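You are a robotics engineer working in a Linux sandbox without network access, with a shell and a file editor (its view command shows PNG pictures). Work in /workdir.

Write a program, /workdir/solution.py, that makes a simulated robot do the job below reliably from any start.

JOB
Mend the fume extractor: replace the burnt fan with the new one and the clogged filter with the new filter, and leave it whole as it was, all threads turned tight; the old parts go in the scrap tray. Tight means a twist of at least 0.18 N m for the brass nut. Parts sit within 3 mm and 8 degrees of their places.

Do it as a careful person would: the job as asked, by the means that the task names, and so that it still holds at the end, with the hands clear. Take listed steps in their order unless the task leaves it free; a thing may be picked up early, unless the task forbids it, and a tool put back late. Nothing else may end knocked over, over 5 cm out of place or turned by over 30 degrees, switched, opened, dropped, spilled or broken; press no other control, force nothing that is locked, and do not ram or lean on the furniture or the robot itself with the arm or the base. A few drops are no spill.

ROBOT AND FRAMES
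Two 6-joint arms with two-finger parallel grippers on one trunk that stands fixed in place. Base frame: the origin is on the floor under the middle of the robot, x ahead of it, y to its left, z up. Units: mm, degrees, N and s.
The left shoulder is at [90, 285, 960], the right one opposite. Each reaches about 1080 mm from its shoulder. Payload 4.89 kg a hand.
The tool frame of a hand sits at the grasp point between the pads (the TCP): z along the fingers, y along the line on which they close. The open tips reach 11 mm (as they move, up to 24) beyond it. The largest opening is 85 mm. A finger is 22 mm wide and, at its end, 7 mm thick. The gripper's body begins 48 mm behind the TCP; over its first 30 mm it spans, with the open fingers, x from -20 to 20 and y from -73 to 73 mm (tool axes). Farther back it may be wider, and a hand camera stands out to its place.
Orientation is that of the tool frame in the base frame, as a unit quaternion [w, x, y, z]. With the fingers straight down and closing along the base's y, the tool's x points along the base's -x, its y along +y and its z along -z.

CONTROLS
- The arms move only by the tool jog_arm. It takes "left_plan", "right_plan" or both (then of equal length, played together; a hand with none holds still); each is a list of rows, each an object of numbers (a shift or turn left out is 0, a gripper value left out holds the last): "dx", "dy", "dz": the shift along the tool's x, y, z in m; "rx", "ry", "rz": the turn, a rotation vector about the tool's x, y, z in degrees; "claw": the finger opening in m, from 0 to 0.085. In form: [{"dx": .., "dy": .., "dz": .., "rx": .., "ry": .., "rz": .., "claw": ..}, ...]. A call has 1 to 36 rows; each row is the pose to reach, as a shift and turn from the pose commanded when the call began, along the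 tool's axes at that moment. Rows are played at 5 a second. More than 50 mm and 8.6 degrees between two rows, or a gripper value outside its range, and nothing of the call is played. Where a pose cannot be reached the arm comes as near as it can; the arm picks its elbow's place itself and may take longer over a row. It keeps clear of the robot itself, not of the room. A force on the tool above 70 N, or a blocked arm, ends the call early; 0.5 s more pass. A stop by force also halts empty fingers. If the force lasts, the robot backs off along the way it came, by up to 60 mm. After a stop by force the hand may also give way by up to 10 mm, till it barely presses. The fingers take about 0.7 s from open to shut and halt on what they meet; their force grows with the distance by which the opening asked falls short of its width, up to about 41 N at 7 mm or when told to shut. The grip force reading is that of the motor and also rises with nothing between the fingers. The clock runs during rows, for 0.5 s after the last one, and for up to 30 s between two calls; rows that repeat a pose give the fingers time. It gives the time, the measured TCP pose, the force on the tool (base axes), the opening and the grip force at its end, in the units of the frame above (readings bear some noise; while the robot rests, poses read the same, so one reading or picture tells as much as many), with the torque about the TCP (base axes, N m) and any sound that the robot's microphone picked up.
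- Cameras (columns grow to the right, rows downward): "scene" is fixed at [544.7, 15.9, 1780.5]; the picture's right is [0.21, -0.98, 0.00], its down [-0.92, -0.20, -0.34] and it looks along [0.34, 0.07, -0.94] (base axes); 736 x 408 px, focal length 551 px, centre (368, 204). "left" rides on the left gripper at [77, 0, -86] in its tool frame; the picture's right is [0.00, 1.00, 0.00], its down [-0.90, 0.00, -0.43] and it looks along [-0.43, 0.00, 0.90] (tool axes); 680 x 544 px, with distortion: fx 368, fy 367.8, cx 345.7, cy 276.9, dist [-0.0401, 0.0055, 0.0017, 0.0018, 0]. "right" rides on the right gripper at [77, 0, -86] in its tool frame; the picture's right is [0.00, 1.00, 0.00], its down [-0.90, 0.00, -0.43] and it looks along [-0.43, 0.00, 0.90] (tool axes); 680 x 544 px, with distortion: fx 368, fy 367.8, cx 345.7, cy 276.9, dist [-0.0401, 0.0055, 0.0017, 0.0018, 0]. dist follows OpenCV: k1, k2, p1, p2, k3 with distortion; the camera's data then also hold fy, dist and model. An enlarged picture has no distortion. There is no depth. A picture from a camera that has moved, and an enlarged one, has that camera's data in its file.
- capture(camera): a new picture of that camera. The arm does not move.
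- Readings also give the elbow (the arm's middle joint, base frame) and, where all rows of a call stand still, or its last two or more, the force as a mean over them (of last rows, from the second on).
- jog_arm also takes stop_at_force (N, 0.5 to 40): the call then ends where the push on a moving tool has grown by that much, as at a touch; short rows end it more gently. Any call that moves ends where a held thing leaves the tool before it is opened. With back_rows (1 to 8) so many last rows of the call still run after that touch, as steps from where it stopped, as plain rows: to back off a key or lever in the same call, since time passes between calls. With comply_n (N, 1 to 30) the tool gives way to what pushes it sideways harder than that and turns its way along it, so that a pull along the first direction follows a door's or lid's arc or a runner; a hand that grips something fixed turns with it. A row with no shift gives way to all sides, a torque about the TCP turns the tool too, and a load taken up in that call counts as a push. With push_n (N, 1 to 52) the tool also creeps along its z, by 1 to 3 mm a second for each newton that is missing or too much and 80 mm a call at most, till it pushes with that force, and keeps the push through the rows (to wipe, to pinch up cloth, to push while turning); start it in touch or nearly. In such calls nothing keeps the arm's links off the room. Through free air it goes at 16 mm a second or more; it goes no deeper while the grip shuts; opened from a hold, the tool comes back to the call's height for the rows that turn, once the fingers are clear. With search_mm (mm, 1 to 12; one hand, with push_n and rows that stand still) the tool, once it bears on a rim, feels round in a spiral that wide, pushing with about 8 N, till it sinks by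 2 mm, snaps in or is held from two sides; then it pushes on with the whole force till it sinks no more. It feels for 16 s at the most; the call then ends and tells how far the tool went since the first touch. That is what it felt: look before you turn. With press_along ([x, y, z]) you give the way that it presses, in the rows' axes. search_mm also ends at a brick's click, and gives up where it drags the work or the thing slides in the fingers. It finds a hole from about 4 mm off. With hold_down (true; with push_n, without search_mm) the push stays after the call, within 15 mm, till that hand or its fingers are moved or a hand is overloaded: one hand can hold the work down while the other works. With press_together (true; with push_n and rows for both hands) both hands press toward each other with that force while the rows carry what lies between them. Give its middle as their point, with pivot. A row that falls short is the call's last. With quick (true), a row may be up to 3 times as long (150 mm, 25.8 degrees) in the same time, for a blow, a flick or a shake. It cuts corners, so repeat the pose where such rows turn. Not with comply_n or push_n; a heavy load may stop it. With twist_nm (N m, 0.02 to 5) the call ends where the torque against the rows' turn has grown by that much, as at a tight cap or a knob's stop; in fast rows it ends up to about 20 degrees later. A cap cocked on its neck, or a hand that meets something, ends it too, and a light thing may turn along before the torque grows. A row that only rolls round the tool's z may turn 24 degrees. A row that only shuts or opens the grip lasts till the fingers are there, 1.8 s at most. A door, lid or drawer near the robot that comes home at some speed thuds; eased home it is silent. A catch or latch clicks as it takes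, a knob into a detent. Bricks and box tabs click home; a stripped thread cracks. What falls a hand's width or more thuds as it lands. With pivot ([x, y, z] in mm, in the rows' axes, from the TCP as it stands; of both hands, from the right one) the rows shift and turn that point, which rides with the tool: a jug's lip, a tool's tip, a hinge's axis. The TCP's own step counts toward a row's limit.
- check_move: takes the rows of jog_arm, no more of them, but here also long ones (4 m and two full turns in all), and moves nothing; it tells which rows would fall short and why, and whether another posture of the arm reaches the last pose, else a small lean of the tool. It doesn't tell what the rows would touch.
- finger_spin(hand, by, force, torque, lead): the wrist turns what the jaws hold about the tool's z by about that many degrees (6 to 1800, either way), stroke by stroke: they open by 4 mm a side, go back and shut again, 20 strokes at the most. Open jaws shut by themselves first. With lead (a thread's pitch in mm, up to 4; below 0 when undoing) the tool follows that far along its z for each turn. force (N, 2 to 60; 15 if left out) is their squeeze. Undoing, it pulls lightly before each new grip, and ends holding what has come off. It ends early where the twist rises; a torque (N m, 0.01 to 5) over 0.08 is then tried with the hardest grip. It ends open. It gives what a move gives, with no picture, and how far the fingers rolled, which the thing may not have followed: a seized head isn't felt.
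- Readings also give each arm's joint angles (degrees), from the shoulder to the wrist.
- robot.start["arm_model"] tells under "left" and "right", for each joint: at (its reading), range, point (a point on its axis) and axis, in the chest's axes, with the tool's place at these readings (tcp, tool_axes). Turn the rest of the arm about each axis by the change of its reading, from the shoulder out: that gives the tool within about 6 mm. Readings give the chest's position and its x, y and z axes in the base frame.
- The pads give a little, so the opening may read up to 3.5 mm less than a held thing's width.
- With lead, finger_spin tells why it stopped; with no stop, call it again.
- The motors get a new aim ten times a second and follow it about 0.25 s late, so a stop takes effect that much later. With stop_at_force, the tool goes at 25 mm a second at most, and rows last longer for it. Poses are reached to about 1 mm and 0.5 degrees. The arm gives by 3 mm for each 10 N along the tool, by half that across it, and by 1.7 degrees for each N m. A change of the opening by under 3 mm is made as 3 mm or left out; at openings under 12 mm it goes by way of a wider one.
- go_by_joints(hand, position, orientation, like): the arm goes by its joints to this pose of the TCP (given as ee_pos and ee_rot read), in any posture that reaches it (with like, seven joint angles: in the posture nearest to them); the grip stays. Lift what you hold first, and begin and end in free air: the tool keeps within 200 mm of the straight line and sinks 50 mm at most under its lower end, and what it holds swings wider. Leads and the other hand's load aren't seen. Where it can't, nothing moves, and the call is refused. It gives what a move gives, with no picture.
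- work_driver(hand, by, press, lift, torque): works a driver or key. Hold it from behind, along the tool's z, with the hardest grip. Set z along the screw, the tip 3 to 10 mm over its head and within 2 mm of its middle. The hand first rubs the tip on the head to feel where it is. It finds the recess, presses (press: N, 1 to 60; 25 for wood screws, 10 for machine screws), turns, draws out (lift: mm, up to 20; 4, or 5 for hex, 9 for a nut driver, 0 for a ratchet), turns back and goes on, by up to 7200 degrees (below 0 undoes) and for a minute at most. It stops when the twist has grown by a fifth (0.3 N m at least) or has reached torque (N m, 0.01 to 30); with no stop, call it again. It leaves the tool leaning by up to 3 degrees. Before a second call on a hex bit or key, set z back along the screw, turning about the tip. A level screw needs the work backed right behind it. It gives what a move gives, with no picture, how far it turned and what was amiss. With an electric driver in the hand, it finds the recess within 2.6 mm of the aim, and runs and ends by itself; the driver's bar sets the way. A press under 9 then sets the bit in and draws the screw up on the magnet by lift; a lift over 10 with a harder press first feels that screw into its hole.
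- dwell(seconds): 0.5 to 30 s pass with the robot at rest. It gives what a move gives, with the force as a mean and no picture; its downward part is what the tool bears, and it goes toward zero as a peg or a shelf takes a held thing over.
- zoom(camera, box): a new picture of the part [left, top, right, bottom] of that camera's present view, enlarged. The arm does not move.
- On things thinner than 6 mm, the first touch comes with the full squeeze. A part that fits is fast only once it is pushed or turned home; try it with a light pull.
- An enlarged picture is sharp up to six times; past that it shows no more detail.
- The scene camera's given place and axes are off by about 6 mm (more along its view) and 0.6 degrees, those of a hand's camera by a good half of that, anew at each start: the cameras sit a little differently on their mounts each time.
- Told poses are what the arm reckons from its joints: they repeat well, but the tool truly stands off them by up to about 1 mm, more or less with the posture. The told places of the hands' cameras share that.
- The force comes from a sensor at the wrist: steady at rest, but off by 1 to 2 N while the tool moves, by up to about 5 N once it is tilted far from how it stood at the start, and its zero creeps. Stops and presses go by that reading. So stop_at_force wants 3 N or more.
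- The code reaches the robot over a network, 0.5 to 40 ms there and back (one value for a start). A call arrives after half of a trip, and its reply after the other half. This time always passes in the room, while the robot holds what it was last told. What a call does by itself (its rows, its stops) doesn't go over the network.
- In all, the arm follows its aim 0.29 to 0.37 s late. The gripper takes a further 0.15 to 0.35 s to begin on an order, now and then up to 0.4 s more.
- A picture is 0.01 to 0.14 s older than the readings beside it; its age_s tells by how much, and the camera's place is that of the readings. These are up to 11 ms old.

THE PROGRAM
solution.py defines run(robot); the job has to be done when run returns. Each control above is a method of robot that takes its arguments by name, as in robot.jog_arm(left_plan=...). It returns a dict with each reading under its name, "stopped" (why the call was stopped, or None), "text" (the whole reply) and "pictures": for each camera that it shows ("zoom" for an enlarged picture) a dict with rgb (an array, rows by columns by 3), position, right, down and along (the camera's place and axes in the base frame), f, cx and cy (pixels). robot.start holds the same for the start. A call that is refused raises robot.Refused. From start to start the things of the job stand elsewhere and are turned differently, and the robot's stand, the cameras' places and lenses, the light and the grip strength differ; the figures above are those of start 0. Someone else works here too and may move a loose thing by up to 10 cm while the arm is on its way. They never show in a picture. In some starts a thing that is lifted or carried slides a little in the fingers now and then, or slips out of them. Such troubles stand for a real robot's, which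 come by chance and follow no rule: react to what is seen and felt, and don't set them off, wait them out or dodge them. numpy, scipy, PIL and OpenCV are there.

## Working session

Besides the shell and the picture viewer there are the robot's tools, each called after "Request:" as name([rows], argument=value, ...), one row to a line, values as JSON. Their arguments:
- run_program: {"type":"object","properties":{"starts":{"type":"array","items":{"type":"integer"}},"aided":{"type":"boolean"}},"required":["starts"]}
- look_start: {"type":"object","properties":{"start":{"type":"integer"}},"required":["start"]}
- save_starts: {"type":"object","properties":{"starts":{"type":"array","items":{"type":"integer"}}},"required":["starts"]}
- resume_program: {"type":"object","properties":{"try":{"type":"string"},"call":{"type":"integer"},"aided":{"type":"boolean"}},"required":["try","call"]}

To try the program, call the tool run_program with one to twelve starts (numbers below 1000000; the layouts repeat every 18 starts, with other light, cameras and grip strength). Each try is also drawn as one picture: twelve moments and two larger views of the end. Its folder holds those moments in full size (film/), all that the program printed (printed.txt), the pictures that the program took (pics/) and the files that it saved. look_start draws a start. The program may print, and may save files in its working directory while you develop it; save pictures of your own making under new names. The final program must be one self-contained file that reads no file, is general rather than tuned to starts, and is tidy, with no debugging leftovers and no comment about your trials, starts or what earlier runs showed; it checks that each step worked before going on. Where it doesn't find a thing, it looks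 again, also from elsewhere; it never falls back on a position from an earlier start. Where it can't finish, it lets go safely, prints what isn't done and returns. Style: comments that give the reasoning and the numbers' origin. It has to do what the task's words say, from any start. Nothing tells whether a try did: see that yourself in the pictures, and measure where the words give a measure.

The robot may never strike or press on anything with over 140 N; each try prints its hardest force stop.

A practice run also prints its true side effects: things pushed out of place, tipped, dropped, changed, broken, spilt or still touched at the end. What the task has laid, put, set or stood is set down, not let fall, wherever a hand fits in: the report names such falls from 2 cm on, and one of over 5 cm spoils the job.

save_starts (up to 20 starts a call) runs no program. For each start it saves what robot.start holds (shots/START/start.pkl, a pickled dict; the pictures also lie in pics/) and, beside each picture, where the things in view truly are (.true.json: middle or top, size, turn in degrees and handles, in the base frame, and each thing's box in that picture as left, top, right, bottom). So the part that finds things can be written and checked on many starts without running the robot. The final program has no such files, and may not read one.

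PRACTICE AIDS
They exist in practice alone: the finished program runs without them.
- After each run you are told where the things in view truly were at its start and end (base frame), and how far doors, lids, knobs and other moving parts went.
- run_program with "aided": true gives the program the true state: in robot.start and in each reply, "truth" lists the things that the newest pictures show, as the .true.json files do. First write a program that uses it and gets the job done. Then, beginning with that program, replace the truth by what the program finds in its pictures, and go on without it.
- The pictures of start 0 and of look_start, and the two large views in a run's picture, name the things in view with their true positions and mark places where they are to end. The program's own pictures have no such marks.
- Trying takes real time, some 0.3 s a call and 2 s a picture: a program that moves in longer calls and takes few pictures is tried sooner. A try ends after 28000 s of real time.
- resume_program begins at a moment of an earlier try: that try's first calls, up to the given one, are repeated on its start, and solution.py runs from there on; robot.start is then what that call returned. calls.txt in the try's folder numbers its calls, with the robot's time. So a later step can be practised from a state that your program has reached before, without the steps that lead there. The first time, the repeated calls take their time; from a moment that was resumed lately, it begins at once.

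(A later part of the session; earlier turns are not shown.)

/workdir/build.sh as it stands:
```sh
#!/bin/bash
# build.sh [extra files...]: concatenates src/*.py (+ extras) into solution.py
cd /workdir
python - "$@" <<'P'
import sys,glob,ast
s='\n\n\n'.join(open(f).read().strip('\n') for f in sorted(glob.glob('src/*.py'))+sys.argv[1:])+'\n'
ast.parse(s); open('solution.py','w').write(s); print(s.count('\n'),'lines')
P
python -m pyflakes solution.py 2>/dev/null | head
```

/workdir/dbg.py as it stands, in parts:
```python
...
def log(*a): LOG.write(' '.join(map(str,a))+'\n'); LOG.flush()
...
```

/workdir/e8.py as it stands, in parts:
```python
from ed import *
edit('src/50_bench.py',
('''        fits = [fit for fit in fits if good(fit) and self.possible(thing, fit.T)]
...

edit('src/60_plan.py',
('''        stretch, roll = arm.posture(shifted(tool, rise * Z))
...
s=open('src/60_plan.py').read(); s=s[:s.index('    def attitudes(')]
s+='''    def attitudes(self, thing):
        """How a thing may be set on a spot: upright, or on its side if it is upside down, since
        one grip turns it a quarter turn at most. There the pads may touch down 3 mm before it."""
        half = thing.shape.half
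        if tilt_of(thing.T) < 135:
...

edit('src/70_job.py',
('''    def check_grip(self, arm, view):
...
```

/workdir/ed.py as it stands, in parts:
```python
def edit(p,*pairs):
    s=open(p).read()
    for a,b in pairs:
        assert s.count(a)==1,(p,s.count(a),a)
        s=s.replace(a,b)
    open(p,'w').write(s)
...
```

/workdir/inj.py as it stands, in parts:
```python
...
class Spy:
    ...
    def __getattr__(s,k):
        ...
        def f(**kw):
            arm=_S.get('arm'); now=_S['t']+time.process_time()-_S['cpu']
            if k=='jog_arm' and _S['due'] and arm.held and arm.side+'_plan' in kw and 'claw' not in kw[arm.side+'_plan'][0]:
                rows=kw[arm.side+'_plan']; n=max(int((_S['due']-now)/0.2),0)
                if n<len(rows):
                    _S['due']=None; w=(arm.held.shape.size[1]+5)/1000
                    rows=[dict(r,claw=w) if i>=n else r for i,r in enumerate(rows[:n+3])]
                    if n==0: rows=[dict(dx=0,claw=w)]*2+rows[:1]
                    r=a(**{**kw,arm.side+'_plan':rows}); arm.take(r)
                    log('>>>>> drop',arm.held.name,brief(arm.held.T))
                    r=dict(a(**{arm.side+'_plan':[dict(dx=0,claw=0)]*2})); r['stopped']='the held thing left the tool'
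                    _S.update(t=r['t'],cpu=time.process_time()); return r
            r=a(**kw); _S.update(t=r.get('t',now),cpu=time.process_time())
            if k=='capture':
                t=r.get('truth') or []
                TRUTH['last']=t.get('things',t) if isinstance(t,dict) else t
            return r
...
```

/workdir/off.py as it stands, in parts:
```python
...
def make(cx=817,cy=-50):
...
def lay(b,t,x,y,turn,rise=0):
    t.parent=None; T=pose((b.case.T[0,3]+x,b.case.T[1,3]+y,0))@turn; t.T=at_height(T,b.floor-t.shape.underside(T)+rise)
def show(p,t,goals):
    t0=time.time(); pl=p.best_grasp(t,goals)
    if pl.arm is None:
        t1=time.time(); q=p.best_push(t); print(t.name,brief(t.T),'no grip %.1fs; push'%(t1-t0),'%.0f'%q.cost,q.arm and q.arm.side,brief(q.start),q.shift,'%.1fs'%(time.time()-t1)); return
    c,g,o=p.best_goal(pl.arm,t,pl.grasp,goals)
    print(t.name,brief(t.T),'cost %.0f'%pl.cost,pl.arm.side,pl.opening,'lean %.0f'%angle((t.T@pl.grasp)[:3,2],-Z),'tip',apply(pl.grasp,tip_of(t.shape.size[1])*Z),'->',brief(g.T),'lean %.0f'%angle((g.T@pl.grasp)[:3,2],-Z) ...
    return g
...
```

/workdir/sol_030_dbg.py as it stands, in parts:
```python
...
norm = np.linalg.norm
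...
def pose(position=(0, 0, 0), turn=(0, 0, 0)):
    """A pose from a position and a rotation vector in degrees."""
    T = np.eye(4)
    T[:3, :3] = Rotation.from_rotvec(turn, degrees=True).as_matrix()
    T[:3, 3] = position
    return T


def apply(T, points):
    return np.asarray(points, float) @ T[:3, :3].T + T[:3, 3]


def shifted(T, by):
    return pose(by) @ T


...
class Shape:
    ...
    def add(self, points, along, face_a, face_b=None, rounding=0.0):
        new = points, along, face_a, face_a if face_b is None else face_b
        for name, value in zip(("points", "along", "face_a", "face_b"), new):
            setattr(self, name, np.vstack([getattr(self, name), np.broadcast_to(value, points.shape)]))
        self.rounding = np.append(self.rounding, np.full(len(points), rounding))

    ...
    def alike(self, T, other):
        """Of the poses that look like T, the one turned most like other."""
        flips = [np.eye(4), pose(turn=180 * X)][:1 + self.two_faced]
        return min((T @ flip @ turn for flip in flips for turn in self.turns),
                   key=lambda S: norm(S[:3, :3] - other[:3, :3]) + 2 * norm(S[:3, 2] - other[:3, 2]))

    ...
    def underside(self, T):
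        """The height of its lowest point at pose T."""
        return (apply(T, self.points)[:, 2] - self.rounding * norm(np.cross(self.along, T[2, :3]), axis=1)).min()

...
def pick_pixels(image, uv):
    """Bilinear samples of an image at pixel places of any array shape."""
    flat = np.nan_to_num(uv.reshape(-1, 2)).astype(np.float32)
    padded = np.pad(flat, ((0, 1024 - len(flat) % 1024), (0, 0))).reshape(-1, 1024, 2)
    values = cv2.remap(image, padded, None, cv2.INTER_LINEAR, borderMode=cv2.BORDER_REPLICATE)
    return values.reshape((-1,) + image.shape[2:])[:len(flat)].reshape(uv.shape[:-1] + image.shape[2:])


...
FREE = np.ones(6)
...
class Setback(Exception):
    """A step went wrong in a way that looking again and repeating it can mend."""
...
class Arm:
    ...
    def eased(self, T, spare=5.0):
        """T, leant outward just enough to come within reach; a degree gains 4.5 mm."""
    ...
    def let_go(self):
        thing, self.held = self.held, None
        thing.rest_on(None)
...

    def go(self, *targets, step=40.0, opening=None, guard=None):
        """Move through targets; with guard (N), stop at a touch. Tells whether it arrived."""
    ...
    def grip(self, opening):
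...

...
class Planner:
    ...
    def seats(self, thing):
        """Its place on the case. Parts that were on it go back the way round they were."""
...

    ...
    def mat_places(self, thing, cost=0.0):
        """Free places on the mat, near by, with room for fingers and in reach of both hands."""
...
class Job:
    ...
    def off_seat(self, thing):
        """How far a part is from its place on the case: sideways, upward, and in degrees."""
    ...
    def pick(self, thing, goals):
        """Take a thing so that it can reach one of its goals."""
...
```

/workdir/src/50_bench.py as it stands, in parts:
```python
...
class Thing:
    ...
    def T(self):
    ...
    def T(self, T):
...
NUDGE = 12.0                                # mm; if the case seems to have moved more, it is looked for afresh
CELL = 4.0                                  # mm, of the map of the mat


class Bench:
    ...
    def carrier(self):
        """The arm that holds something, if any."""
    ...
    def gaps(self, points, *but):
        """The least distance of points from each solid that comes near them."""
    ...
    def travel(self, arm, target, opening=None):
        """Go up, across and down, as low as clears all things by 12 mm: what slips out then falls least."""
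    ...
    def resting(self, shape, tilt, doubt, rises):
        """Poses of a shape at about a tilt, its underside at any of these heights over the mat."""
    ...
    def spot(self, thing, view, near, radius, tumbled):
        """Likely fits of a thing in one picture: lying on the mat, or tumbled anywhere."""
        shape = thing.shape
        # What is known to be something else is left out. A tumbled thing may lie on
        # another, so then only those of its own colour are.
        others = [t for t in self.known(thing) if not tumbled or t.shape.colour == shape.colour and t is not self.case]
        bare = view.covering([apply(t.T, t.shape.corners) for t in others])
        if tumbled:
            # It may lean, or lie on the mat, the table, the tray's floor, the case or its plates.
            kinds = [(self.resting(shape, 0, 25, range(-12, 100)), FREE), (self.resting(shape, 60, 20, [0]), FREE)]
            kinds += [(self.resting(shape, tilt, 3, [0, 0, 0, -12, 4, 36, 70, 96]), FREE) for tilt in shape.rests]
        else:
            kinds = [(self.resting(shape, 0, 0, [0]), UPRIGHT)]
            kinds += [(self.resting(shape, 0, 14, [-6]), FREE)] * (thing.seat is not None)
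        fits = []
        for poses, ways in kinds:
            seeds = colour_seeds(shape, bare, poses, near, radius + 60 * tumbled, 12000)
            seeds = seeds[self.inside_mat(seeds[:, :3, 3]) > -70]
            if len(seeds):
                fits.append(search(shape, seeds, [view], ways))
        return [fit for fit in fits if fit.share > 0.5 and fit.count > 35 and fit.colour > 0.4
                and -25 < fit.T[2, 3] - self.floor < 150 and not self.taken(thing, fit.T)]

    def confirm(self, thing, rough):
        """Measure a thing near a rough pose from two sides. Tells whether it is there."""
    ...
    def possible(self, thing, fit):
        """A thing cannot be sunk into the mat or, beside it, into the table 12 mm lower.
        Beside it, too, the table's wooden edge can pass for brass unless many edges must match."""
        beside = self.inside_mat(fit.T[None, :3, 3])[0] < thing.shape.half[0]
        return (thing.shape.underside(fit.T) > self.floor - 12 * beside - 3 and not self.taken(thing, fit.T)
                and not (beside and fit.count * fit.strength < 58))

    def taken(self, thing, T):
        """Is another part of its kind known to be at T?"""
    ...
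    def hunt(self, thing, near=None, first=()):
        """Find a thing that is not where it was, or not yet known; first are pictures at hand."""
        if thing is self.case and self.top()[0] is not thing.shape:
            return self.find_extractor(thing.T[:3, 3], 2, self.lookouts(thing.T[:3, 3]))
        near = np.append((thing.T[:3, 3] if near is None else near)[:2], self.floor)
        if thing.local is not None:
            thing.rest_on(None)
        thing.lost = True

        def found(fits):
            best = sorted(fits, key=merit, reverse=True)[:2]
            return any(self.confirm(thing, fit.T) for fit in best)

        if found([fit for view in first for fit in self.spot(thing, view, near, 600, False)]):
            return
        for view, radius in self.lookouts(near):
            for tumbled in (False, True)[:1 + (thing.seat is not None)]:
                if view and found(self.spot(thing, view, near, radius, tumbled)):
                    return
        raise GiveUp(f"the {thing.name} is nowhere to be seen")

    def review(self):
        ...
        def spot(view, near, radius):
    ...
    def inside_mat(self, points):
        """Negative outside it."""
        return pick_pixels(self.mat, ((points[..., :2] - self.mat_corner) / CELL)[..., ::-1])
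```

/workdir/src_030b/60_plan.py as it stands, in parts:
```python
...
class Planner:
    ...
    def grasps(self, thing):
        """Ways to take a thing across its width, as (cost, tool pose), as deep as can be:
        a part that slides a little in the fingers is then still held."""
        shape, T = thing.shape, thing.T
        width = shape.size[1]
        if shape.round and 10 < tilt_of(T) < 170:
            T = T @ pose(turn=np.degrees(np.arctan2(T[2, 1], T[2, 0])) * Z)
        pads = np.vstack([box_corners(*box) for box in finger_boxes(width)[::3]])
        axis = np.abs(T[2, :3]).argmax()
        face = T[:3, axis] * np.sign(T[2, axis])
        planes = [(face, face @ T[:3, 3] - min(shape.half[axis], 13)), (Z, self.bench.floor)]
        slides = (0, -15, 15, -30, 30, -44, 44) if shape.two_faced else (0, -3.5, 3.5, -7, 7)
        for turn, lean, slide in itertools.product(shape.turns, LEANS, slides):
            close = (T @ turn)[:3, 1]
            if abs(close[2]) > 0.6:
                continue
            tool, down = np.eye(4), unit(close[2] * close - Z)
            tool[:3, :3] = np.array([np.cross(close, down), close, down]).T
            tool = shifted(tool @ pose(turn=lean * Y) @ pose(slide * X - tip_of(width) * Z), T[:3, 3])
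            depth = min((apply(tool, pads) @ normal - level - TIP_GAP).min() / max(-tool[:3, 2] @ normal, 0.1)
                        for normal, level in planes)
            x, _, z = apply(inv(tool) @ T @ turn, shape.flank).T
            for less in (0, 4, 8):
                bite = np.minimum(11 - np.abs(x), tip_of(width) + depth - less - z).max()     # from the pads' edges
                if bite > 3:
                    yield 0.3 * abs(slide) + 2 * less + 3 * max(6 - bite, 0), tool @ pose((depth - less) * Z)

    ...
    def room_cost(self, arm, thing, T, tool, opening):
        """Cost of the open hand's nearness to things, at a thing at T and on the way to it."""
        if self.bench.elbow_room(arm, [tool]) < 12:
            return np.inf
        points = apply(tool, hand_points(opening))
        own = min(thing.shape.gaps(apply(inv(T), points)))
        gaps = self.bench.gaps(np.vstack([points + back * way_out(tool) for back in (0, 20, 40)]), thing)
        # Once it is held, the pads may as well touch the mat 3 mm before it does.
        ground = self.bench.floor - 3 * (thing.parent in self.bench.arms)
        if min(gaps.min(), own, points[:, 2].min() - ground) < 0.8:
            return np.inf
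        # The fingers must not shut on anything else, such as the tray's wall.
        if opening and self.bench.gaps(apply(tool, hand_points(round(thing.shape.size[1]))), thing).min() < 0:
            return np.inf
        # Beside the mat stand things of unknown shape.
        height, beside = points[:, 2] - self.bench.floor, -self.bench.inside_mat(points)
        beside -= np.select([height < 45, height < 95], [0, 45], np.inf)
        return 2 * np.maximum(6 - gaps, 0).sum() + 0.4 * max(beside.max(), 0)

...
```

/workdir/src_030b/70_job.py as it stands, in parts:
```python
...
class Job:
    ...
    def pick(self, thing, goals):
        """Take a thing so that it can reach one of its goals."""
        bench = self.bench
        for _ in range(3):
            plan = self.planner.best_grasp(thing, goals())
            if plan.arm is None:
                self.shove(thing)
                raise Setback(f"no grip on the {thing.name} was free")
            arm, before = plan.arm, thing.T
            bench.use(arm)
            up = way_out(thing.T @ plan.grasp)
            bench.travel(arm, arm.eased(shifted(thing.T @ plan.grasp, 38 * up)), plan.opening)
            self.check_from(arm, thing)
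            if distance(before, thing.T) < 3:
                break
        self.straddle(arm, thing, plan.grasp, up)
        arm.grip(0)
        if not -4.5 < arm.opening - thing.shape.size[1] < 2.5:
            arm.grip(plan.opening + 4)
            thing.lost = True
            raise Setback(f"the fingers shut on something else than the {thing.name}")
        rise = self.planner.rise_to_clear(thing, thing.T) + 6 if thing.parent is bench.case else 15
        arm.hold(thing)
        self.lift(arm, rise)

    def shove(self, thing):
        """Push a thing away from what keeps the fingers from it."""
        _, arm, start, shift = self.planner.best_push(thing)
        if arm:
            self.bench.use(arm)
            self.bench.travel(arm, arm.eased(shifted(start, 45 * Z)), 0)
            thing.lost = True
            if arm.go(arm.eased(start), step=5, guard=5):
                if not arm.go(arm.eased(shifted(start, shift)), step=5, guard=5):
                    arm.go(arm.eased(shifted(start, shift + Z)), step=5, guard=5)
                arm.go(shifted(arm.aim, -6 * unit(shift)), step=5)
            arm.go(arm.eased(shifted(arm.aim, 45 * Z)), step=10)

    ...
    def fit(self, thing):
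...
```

```bash
cd /workdir && python - <<'P'
from ed import *
edit('src/50_bench.py',
('''        """A thing cannot be sunk into the mat or, beside it, into the table 12 mm lower.
        Beside it, too, the table's wooden edge can pass for brass unless many edges must match."""
        beside = self.inside_mat(fit.T[None, :3, 3])[0] < thing.shape.half[0]
        return (thing.shape.underside(fit.T) > self.floor - 12 * beside - 3 and not self.taken(thing, fit.T)
                and not (beside and fit.count * fit.strength < 58))
''','''        """A thing cannot be sunk into the extractor, the mat or the table. Beside the mat,
        the table's wooden edge can pass for brass unless many edges must match."""
        beside = self.inside_mat(fit.T[None, :3, 3])[0] < thing.shape.half[0]
        loose = [t for t in self.things if self.case not in (t, t.parent)]
        return (thing.shape.underside(fit.T) > self.floor - MAT * beside - 3 and not self.taken(thing, fit.T)
                and self.gaps(apply(fit.T, thing.shape.points), thing, *loose).min() > -4
                and not (beside and fit.count * fit.strength < 58))
'''),
('''CELL = 4.0                                  # mm, of the map of the mat
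''','''CELL = 4.0                                  # mm, of the map of the mat
MAT = 12.0                                  # mm, the mat's thickness
'''),
('''            kinds = [(self.resting(shape, 0, 25, range(-12, 100)), FREE), (self.resting(shape, 60, 20, [0]), FREE)]
            kinds += [(self.resting(shape, tilt, 3, [0, 0, 0, -12, 4, 36, 70, 96]), FREE) for tilt in shape.rests]
''','''            kinds = [(self.resting(shape, 0, 25, np.arange(-MAT, 100)), FREE), (self.resting(shape, 60, 20, [0]), FREE)]
            kinds += [(self.resting(shape, tilt, 3, [0, 0, 0, -MAT, 4, 36, 70, 96]), FREE) for tilt in shape.rests]
'''),
('''        if found([fit for view in first for fit in self.spot(thing, view, near, 600, False)]):
            return
''','''        if found([fit for view in first for fit in self.spot(thing, view, near, 600, False)]):
            return
        if self.surveyed and thing.seat is not None:
            # What was last seen over its seat has most likely dropped onto it.
            seat = self.case.T @ thing.seat
            if norm((near - seat[:3, 3])[:2]) < 10 and self.confirm(thing, thing.shape.alike(seat, thing.T)):
                return
'''),
('''        return pick_pixels(self.mat, ((points[..., :2] - self.mat_corner) / CELL)[..., ::-1])
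''','''        return pick_pixels(self.mat, ((points[..., :2] - self.mat_corner) / CELL)[..., ::-1])

    def ground(self, points):
        """The height of the mat under points, or of the table where they are well clear of the mat."""
        return self.floor - MAT * (self.inside_mat(points) < -2 * CELL)
'''))
edit('src/60_plan.py',
('''        planes = [(face, face @ T[:3, 3] - min(shape.half[axis], 13)), (Z, self.bench.floor)]
''','''        planes = [(face, face @ T[:3, 3] - min(shape.half[axis], 13)), (Z, self.bench.ground(T[None, :3, 3])[0])]
'''),
('''        ground = self.bench.floor - 3 * (thing.parent in self.bench.arms)
        if min(gaps.min(), own, points[:, 2].min() - ground) < 0.8:
''','''        ground = self.bench.ground(points) - 3 * (thing.parent in self.bench.arms)
        if min(gaps.min(), own, (points[:, 2] - ground).min()) < 0.8:
'''))
edit('src/70_job.py',
('''                self.shove(thing)
                raise Setback(f"no grip on the {thing.name} was free")
''','''                self.shove(thing)
                thing.lost = True
                raise Setback(f"no grip on the {thing.name} was free")
'''),
('''            thing.lost = True
            if arm.go(arm.eased(start), step=5, guard=5):
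''','''            if arm.go(arm.eased(start), step=5, guard=5):
'''))
edit('inj.py',
("r['stopped']='the held thing left the tool'","r['stopped']='the held thing left the tool' if r[arm.side+'_gripper_width']<arm.held.shape.size[1]-4 else 'caught again'"))
P
cat flip.py; cat off.py | head -60; cat t7.py
```

```text
# ---- development only: awkward places on purpose ----
DROP=0
def _run(robot):
    job=Job(robot); b=job.bench; p=job.planner
    def only(thing,goals):
        def step():
            if not b.carrier(): job.pick(thing,goals)
            job.put(b.carrier(),goals())
        job.insist(step)
    def front(x,y,z): # rel. to the case, robot's axes
        return np.array([b.case.T[0,3]+x,b.case.T[1,3]+y,b.floor+z])
    def mend(thing,what):
        log('>>>>> test',what); thing.lost=True
        job.insist(job.find_lost); job.insist(functools.partial(job.park,thing)); b.hunt(thing); log('>>>>> done',what)
    def flip(thing,y):
        h=thing.shape.half
        spots=lambda:{tuple(g.T[:2,3].round()) for g in p.mat_places(thing)}
        only(thing,lambda:[Goal(None,pose((*s,b.floor+h[1]+3),yaw*Z)@pose(turn=90*X)@e,0) for s in spots() for yaw in(0,180) for e in thing.shape.turns])
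        b.hunt(thing)
        for _ in range(3):
            if 45<tilt_of(thing.T)<135:
                try: job.pick(thing,lambda:[Goal(None,pose((*s,b.floor+h[2]+2),yaw*Z)@pose(turn=180*X),0) for s in spots() for yaw in range(0,360,30)]); job.put(b.carrier(),[Goal(None,pose((*s,b.floor+h[2]+2),yaw*Z)@pose(turn=180*X),0) for s in spots() for yaw in range(0,360,30)])
                except Setback as e: log('>>>>> setup',e); job.recover(False)
        mend(thing,'upside down '+thing.name)
    def drop(thing,x,y,z,tilt=0):
        job.insist(lambda:job.pick(thing,lambda:p.mat_places(thing))); arm=b.carrier()
        Ts=[pose(front(x,y,z),tilt*Y)@pose(turn=yaw*Z)@inv(thing.local) for yaw in(90,-90)]
        T=min(Ts,key=lambda T:abs(arm.posture(T).roll)); b.travel(arm,T); arm.let_go(); arm.grip(thing.shape.size[1]+14); arm.go(shifted(arm.aim,40*Z))
    job.insist(b.survey); mode=int(robot.start['pictures']['scene']['rgb'].sum())%2
    try:
        job.insist(functools.partial(job.park,b.nuts[0]))
        flip(b.nuts[0],-30)
        f=b.new_filter
        drop(f,-62,10,112); mend(f,'leaning')
        drop(f,-80,-10,60); mend(f,'close')
        drop(f,-95,0,62,-75); mend(f,'edge')
    except GiveUp as e: print('GAVE UP',e)
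# offline bench for planner tests
import glob,pickle,time,sys
for f in sorted(glob.glob('/workdir/src/*.py')): exec(open(f).read())
np.set_printoptions(precision=1,suppress=True,linewidth=200)
def brief(T): return 'None' if T is None else '%s y%.1f t%.1f'%(T[:3,3],yaw_of(T),tilt_of(T))
class R:
    start=pickle.load(open(sorted(glob.glob('/workdir/shots/*/start.pkl'))[0],'rb'))
def make(cx=817,cy=-50):
    job=Job(R); b=job.bench; b.floor=762
    b.case.T=pose((cx,cy,780),-90*Z)
    for t in b.stack: t.lost=False
    b.tray.T=pose((cx+20,cy-270,774),-90*Z); b.new_filter.T=pose((cx+32,cy+181,770),-90*Z); b.new_fan.T=pose((cx-90,cy+296,772),-90*Z)
    steps=np.arange(-130,131)*CELL; b.mat_corner=np.array([cx,cy])+steps[0]
    g=np.stack(np.meshgrid(steps,steps,indexing='ij'),-1)
    b.mat=(-box_distance(g,(-165,-410),(95,410))).astype('f4'); b.surveyed=True
    return job,b,job.planner
def lay(b,t,x,y,turn,rise=0):
    t.parent=None; T=pose((b.case.T[0,3]+x,b.case.T[1,3]+y,0))@turn; t.T=at_height(T,b.floor-t.shape.underside(T)+rise)
def show(p,t,goals):
    t0=time.time(); pl=p.best_grasp(t,goals)
    if pl.arm is None:
        t1=time.time(); q=p.best_push(t); print(t.name,brief(t.T),'no grip %.1fs; push'%(t1-t0),'%.0f'%q.cost,q.arm and q.arm.side,brief(q.start),q.shift,'%.1fs'%(time.time()-t1)); return
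    c,g,o=p.best_goal(pl.arm,t,pl.grasp,goals)
    print(t.name,brief(t.T),'cost %.0f'%pl.cost,pl.arm.side,pl.opening,'lean %.0f'%angle((t.T@pl.grasp)[:3,2],-Z),'tip',apply(pl.grasp,tip_of(t.shape.size[1])*Z),'->',brief(g.T),'lean %.0f'%angle((g.T@pl.grasp)[:3,2],-Z),'%.1fs'%(time.time()-t0))
    return g
if __name__=='__main__':
  for c in ((817,-50),(867,50),(667,100)):
    job,b,p=make(*c); print(c)
    for n in b.nuts:
        g=show(p,n,p.mat_places(n)); n.parent=None; n.T=g.T
    for t in (b.grille,b.old_filter,b.duct,b.old_fan):
        g=show(p,t,p.mat_places(t) if t in (b.grille,b.duct) else p.tray_places(t)+p.mat_places(t,30)); t.parent=None; t.T=g.T
    job,b,p=make(*c); n=b.nuts[0]
    for tilt in (180,90,45):
        lay(b,n,-100,20,pose(turn=30*Z)@pose(turn=tilt*X)); show(p,n,p.mat_places(n))
    for tilt in (180,90):
        lay(b,b.new_fan,-100,-120,pose(turn=30*Z)@pose(turn=tilt*X)); show(p,b.new_fan,p.mat_places(b.new_fan))
    job,b,p=make(*c); t=b.grille
    lay(b,t,-48-19,10,pose(turn=-90*Z)@pose(turn=47*X)); print(b.gaps(apply(t.T,t.shape.points),t).min()); show(p,t,p.mat_places(t))
    lay(b,t,-48-31,10,pose(turn=-90*Z)); show(p,t,p.mat_places(t))
    lay(b,t,-48-60,10,pose(turn=-90*Z)@pose(turn=90*X)); show(p,t,p.mat_places(t))
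    T=pose((700,0,775),20*Z)@pose(turn=90*X); print(T[:3,2],[-pointing_down(T[:3,3],yaw_of(T)+90*s,45*s)[:3,2]*10 for s in (-1,1)])
from off import *
for c in ((817,-50),(867,50),(667,100)):
    job,b,p=make(*c); n=b.nuts[0]
    for x,y in ((80,-30),(-70,10),(20,-110),(-100,-30)):
        lay(b,n,x,y,pose(turn=180*X)); n.fell=True
        g=show(p,n,p.seats(n)+p.mat_places(n,30))
        if g and tilt_of(g.T)>170:
            n.T=g.T; n.fell=False; print('   ',end=''); show(p,n,p.seats(n)+p.mat_places(n,30))
```

```bash
cd /workdir && cat > t8.py <<'P'
from off import *
for c in ((817,-50),(717,0)):
    job,b,p=make(*c); n=b.nuts[0]
    for x,y,t in ((75,460,0),(110,120,0),(125,-120,0),(125,120,180),(125,120,45),(109,120,45)):
        lay(b,n,x,y,pose(turn=t*X),-12); n.fell=True
        g=show(p,n,p.seats(n)+p.mat_places(n,30))
P
python t8.py
```

```text
first nut [892.  410.  758.1] y0.0 t0.0 cost 49 left 38 lean 5 tip [ 0.  -3.1 -4.3] -> [817.  -95.  865.5] y-120.0 t0.0 lean 5 6.7s
first nut [927.   70.  758.1] y0.0 t0.0 cost 41 left 38 lean 10 tip [ 7.7  0.  -3.4] -> [817.  -95.  865.5] y0.0 t0.0 lean 10 2.8s
first nut [ 942.  -170.   758.1] y0.0 t0.0 cost 33 right 38 lean 0 tip [-3.5  0.  -5.3] -> [817.  -95.  865.5] y0.0 t0.0 lean 0 5.0s
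first nut [942.   70.  757.5] y0.0 t180.0 cost 157 left 38 lean 45 tip [ 7.4 -0.  -2.5] -> [742. 115. 778.] y-135.0 t90.0 lean 45 1.3s
first nut [942.   70.  760.3] y0.0 t45.0 no grip 0.3s; push 10 left [968.   85.  786.4] y30.4 t170.4 [-56.3 -32.5   3. ] 2.9s
first nut [926.   70.  760.3] y0.0 t45.0 no grip 0.4s; push 1 left [942.5  98.6 786.4] y60.0 t174.0 [-32.5 -56.3   3. ] 2.6s
first nut [792.  460.  758.1] y0.0 t0.0 cost 41 left 38 lean 0 tip [ 0.  -3.5 -5.3] -> [717.  -45.  865.5] y0.0 t0.0 lean 0 6.2s
first nut [827.  120.  758.1] y0.0 t0.0 cost 34 left 38 lean 0 tip [ 7.   0.  -5.3] -> [717.  -45.  865.5] y0.0 t0.0 lean 0 7.4s
first nut [ 842.  -120.   758.1] y0.0 t0.0 cost 29 right 38 lean 0 tip [-3.5  0.  -5.3] -> [717.  -45.  865.5] y0.0 t0.0 lean 0 6.8s
first nut [842.  120.  757.5] y0.0 t180.0 cost 144 left 38 lean 0 tip [-3.5  0.   5.3] -> [642.  165.  769.5] y0.0 t180.0 lean 0 4.3s
first nut [842.  120.  760.3] y0.0 t45.0 no grip 1.3s; push 8 left [868. 135. 791.] y-150.0 t180.0 [-56.3 -32.5   3. ] 2.4s
first nut [826.  120.  760.3] y0.0 t45.0 no grip 1.6s; push -2 left [855.  127.8 786.4] y-165.0 t180.0 [-62.8 -16.8   3. ] 2.0s
```

```bash
cd /workdir && cat > seatdrop.py <<'P'


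# ---- development only: drops over the seat, and a nut on the bare table ----
DROP=0; _D=set()
_creep=Arm.creep
def creep(self,target,up,heights):
    t=self.held
    if t and ('on',t.name) not in _D:
        _D.add(('on',t.name)); _creep(self,target,up,heights[:1+len(_D)%2]); _S['due']=0.01; _S['arm']=self
    return _creep(self,target,up,heights)
Arm.creep=creep
_lift=Job.lift
def lift(self,arm,rise):
    t=arm.held; _lift(self,arm,rise)
    if self.off_seat(t)[0]<4 and ('off',t.name) not in _D and t.name!='second nut':
        _D.add(('off',t.name)); _S['due']=0.01; _S['arm']=arm; arm.go(shifted(arm.aim,2*Z))
Job.lift=lift
_steps=Job.steps
def steps(job):
    b,p=job.bench,job.planner; s=_steps(job)
    def table():
        if 'table' in _D: return
        t=b.nuts[1]; job.pick(t,lambda:p.mat_places(t)); arm=b.carrier(); _D.add('table')
        at=np.array([b.case.T[0,3]+122,b.case.T[1,3]-110,b.floor-12+7.6+4])
        T=shifted(arm.aim,at-t.T[:3,3]); b.travel(arm,arm.eased(shifted(T,40*Z))); arm.go(arm.eased(T),step=5,guard=5); arm.let_go(); arm.grip(38); t.lost=t.fell=True
        log('>>>>> on the table'); raise Setback('test')
    return s[:3]+[('table',table)]*int(b.robot.start['pictures']['scene']['rgb'].sum()>0)+s[3:]
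Job.steps=steps
P
./build.sh dbg.py inj.py seatdrop.py
```

```text
2148 lines
```

Request:
run_program(starts=[1027,1031,1032,1042], aided=true)

```text
start 1027: the program ran to its end; ended at 4984 s after 1832 calls; force stops 0; side effects: none; picture: runs/032_start1027/film.png
truly, at the start (base frame, mm): new fan middle [706.0, 200.0, 772.0], turned -132.0 degrees; fan duct middle [817.0, -50.0, 825.0], turned -90.0 degrees; new filter middle [827.0, 155.0, 770.0], turned 122.0 degrees; intake grille middle [817.0, -50.0, 853.0], turned -90.0 degrees; brass nut middle [817.0, -5.0, 866.0], turned -90.0 degrees; brass nut middle [817.0, -95.0, 866.0], turned -90.0 degrees; burnt fan middle [817.0, -50.0, 808.0], turned -90.0 degrees; clogged filter middle [817.0, -50.0, 840.0], turned -90.0 degrees; scrap top [837.0, -320.0, 766.0], turned -90.0 degrees
truly, at the end (base frame, mm): new fan middle [816.0, -50.0, 808.0], turned -90.0 degrees; fan duct middle [817.0, -51.0, 825.0], turned -90.0 degrees; new filter middle [817.0, -51.0, 840.0], turned 90.0 degrees; intake grille middle [817.0, -50.0, 853.0], turned -91.0 degrees; brass nut middle [819.0, 11.0, 811.0], turned -21.0 degrees; burnt fan middle [837.0, -388.0, 776.0], turned -90.0 degrees; clogged filter middle [836.0, -284.0, 774.0], turned -90.0 degrees; scrap top [837.0, -320.0, 766.0], turned -90.0 degrees; blue press top middle [781.0, -543.0, 850.0], turned to 0.0 degrees (shut 0.0, open 20.0); gel bottle cap middle [781.0, -543.0, 836.0], turned 154.0 degrees; hand gel bottle middle [781.0, -543.0, 794.0], turned 154.0 degrees
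truly, parts that move: blue press top turns from 0 (shut) to 20 (open) degrees: 0 at the start, 0 to 0 on the way, 0 at the end; test button slides from 0 (shut) to 2 (open) mm: -0 at the start, -0 to -0 on the way, -0 at the end; battery charger lid turns from 0 (shut) to 125 (open) degrees: -0 at the start, -0 to -0 on the way, -0 at the end
Trying again: the first nut slipped out of the fingers.
Trying again: test.
Trying again: the grille slipped out of the fingers.
Trying again: the clogged filter slipped out of the fingers.
Trying again: the duct slipped out of the fingers.
Trying again: the burnt fan slipped out of the fingers.
Trying again: the new fan slipped out of the fingers.
Trying again: the duct slipped out of the fingers.
Trying again: the new filter slipped out of the fingers.
Trying again: the grille slipped out of the fingers.
Trying again: the first nut slipped out of the fingers.
Trying again: no grip on the first nut was free.
Trying again: no grip on the first nut was free.
Trying again: no grip on the first nut was free.
Trying again: no grip on the first nut was free.
Trying again: no grip on the first nut was free.
Trying again: no grip on the first nut was free.
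Trying again: no grip on the first nut was free.
Trying again: no grip on the first nut was free.
Trying again: no grip on the first nut was free.
Trying again: no grip on the first nut was free.
Trying again: no grip on the first nut was free.
Stopped, since it went wrong twelve times. Not done: screw on the first nut, screw on the second nut, check the scrap tray, clear the hands.

start 1031: the program ran to its end; ended at 2053 s after 680 calls; force stops 0; side effects: none; picture: runs/032_start1031/film.png
truly, at the start (base frame, mm): new fan middle [616.0, 80.0, 772.0], turned 22.0 degrees; fan duct middle [717.0, 0.0, 825.0], turned -90.0 degrees; new filter middle [613.0, 246.0, 770.0], turned 124.0 degrees; intake grille middle [717.0, 0.0, 853.0], turned -90.0 degrees; brass nut middle [717.0, 45.0, 866.0], turned -90.0 degrees; brass nut middle [717.0, -45.0, 866.0], turned -90.0 degrees; burnt fan middle [717.0, 0.0, 808.0], turned -90.0 degrees; clogged filter middle [717.0, 0.0, 840.0], turned -90.0 degrees; scrap top [737.0, -270.0, 766.0], turned -90.0 degrees; rechargeable battery middle [837.0, 251.0, 778.0], turned 21.0 degrees; rechargeable battery middle [837.0, 215.0, 778.0], turned 58.0 degrees; scrap tray middle [737.0, -270.0, 774.0], turned -90.0 degrees; circuit board middle [855.0, 395.0, 757.0], turned -90.0 degrees; rechargeable battery middle [873.0, 251.0, 778.0], turned -90.0 degrees; rechargeable battery middle [837.0, 179.0, 778.0], turned 95.0 degrees; blue press top middle [681.0, -493.0, 850.0], turned to 0.0 degrees (shut 0.0, open 20.0)
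truly, at the end (base frame, mm): new fan middle [716.0, 0.0, 808.0], turned 0.0 degrees; fan duct middle [716.0, -1.0, 825.0], turned -90.0 degrees; new filter middle [717.0, -1.0, 840.0], turned 89.0 degrees; intake grille middle [716.0, -1.0, 853.0], turned -91.0 degrees; brass nut middle [717.0, 44.0, 866.0], turned 168.0 degrees; brass nut middle [716.0, -46.0, 866.0], turned -148.0 degrees; burnt fan middle [737.0, -338.0, 776.0], turned -90.0 degrees; clogged filter middle [736.0, -234.0, 774.0], turned -90.0 degrees; scrap top [737.0, -270.0, 766.0], turned -90.0 degrees; blue press top middle [681.0, -493.0, 850.0], turned to 0.0 degrees (shut 0.0, open 20.0); gel bottle cap middle [681.0, -493.0, 836.0], turned 154.0 degrees; hand gel bottle middle [681.0, -493.0, 794.0], turned 154.0 degrees
truly, parts that move: blue press top turns from 0 (shut) to 20 (open) degrees: 0 at the start, 0 to 0 on the way, 0 at the end
Trying again: the first nut slipped out of the fingers.
Trying again: test.
Trying again: the grille slipped out of the fingers.
Trying again: the clogged filter slipped out of the fingers.
Trying again: the duct slipped out of the fingers.
Trying again: the burnt fan slipped out of the fingers.
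Trying again: the new fan slipped out of the fingers.
Trying again: the new fan slipped out of the fingers.
Trying again: the duct slipped out of the fingers.
Trying again: the new filter slipped out of the fingers.
Trying again: the grille slipped out of the fingers.
Trying again: the grille slipped out of the fingers.
Trying again: the first nut slipped out of the fingers.
Trying again: the second nut slipped out of the fingers.
The extractor is mended.

start 1032: the program ran to its end; ended at 1117 s after 327 calls; force stops 0; side effects: none; picture: runs/032_start1032/film.png
truly, at the start (base frame, mm): new fan middle [551.0, -93.0, 772.0], turned 2.0 degrees; fan duct middle [667.0, -100.0, 825.0], turned -90.0 degrees; new filter middle [579.0, 83.0, 770.0], turned -97.0 degrees; intake grille middle [667.0, -100.0, 853.0], turned -90.0 degrees; brass nut middle [667.0, -55.0, 866.0], turned -90.0 degrees; brass nut middle [667.0, -145.0, 866.0], turned -90.0 degrees; burnt fan middle [667.0, -100.0, 808.0], turned -90.0 degrees; clogged filter middle [667.0, -100.0, 840.0], turned -90.0 degrees; scrap top [687.0, -370.0, 766.0], turned -90.0 degrees; rechargeable battery middle [787.0, 151.0, 778.0], turned 21.0 degrees; scrap tray middle [687.0, -370.0, 774.0], turned -90.0 degrees; rechargeable battery middle [787.0, 115.0, 778.0], turned 58.0 degrees; rechargeable battery middle [823.0, 151.0, 778.0], turned -90.0 degrees; blue press top middle [631.0, -593.0, 850.0], turned to 0.0 degrees (shut 0.0, open 20.0); circuit board middle [805.0, 295.0, 757.0], turned -90.0 degrees; rechargeable battery middle [787.0, 79.0, 778.0], turned 95.0 degrees
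truly, at the end (base frame, mm): new fan middle [551.0, -93.0, 772.0], turned 2.0 degrees; fan duct middle [667.0, -100.0, 825.0], turned -90.0 degrees; new filter middle [579.0, 83.0, 770.0], turned -97.0 degrees; intake grille middle [667.0, -100.0, 853.0], turned -90.0 degrees; brass nut middle [667.0, 35.0, 769.0], turned -34.0 degrees; brass nut middle [808.0, -279.0, 757.0], turned 25.0 degrees; burnt fan middle [667.0, -100.0, 808.0], turned -90.0 degrees; clogged filter middle [667.0, -100.0, 840.0], turned -90.0 degrees; scrap top [687.0, -370.0, 766.0], turned -90.0 degrees; blue press top middle [631.0, -593.0, 850.0], turned to 0.0 degrees (shut 0.0, open 20.0); gel bottle cap middle [631.0, -593.0, 836.0], turned 154.0 degrees; hand gel bottle middle [631.0, -593.0, 794.0], turned 154.0 degrees; scrap tray middle [687.0, -370.0, 774.0], turned -90.0 degrees
truly, parts that move: blue press top turns from 0 (shut) to 20 (open) degrees: 0 at the start, 0 to 0 on the way, 0 at the end; test button slides from 0 (shut) to 2 (open) mm: -0 at the start, -0 to -0 on the way, -0 at the end; battery charger lid turns from 0 (shut) to 125 (open) degrees: -0 at the start, -0 to -0 on the way, -0 at the end; heat dial turns from -135 (shut) to 135 (open) degrees: -135 at the start, -135 to -135 on the way, -135 at the end; battery tester lid turns from 0 (shut) to 125 (open) degrees: -0 at the start, -0 to -0 on the way, -0 at the end; soldering station button slides from 0 (shut) to 2 (open) mm: -0 at the start, -0 to -0 on the way, -0 at the end
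Trying again: the first nut slipped out of the fingers.
Trying again: test.
Stopped, since the second nut is nowhere to be seen. Not done: table, take off the grille, scrap the clogged filter, take off the duct, scrap the burnt fan, put on the new fan, put on the duct, put on the new filter, put on the grille, screw on the first nut, screw on the second nut, check the scrap tray, clear the hands.

start 1042: the program ran to its end; ended at 2656 s after 914 calls; force stops 0; side effects: none; picture: runs/032_start1042/film.png
truly, at the start (base frame, mm): new fan middle [669.0, 209.0, 772.0], turned 173.0 degrees; fan duct middle [717.0, -100.0, 825.0], turned -90.0 degrees; new filter middle [743.0, 46.0, 770.0], turned -3.0 degrees; intake grille middle [717.0, -100.0, 853.0], turned -90.0 degrees; brass nut middle [717.0, -55.0, 866.0], turned -90.0 degrees; brass nut middle [717.0, -145.0, 866.0], turned -90.0 degrees; burnt fan middle [717.0, -100.0, 808.0], turned -90.0 degrees; clogged filter middle [717.0, -100.0, 840.0], turned -90.0 degrees; scrap top [737.0, -370.0, 766.0], turned -90.0 degrees; scrap tray middle [737.0, -370.0, 774.0], turned -90.0 degrees; blue press top middle [681.0, -593.0, 850.0], turned to 0.0 degrees (shut 0.0, open 20.0); gel bottle cap middle [681.0, -593.0, 836.0], turned 154.0 degrees; hand gel bottle middle [681.0, -593.0, 794.0], turned 154.0 degrees; extractor case middle [717.0, -100.0, 816.0], turned -90.0 degrees; project board middle [682.0, -100.0, 756.0], turned -90.0 degrees
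truly, at the end (base frame, mm): new fan middle [717.0, -100.0, 808.0], turned 180.0 degrees; fan duct middle [716.0, -101.0, 825.0], turned -90.0 degrees; new filter middle [717.0, -100.0, 840.0], turned -90.0 degrees; intake grille middle [717.0, -100.0, 853.0], turned -90.0 degrees; brass nut middle [717.0, -55.0, 866.0], turned 164.0 degrees; brass nut middle [716.0, -145.0, 866.0], turned -10.0 degrees; burnt fan middle [738.0, -303.0, 776.0], turned -90.0 degrees; clogged filter middle [738.0, -405.0, 774.0], turned -90.0 degrees; scrap top [737.0, -370.0, 766.0], turned -90.0 degrees; blue press top middle [681.0, -593.0, 850.0], turned to 0.0 degrees (shut 0.0, open 20.0); gel bottle cap middle [681.0, -593.0, 836.0], turned 154.0 degrees; hand gel bottle middle [681.0, -593.0, 794.0], turned 154.0 degrees; scrap tray middle [737.0, -370.0, 774.0], turned -90.0 degrees
truly, parts that move: blue press top turns from 0 (shut) to 20 (open) degrees: 0 at the start, 0 to 0 on the way, 0 at the end; test button slides from 0 (shut) to 2 (open) mm: -0 at the start, -0 to -0 on the way, -0 at the end; battery charger lid turns from 0 (shut) to 125 (open) degrees: -0 at the start, -0 to -0 on the way, -0 at the end; battery tester lid turns from 0 (shut) to 125 (open) degrees: -0 at the start, -0 to -0 on the way, -0 at the end
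Trying again: the first nut slipped out of the fingers.
Trying again: test.
Trying again: the grille slipped out of the fingers.
Trying again: the clogged filter slipped out of the fingers.
Trying again: the duct slipped out of the fingers.
Trying again: the burnt fan slipped out of the fingers.
Trying again: the new fan slipped out of the fingers.
Trying again: the duct slipped out of the fingers.
Trying again: the new filter slipped out of the fingers.
Trying again: the grille slipped out of the fingers.
Trying again: the first nut slipped out of the fingers.
Trying again: the second nut slipped out of the fingers.
Trying again: the second nut is not where it was.
Trying again: the second nut is not where it was.
Trying again: the second nut is not where it was.
Trying again: the second nut is not where it was.
Trying again: the second nut is not where it was.
Trying again: the second nut is not where it was.
Trying again: the second nut does not show in the fingers.
The extractor is mended.
```

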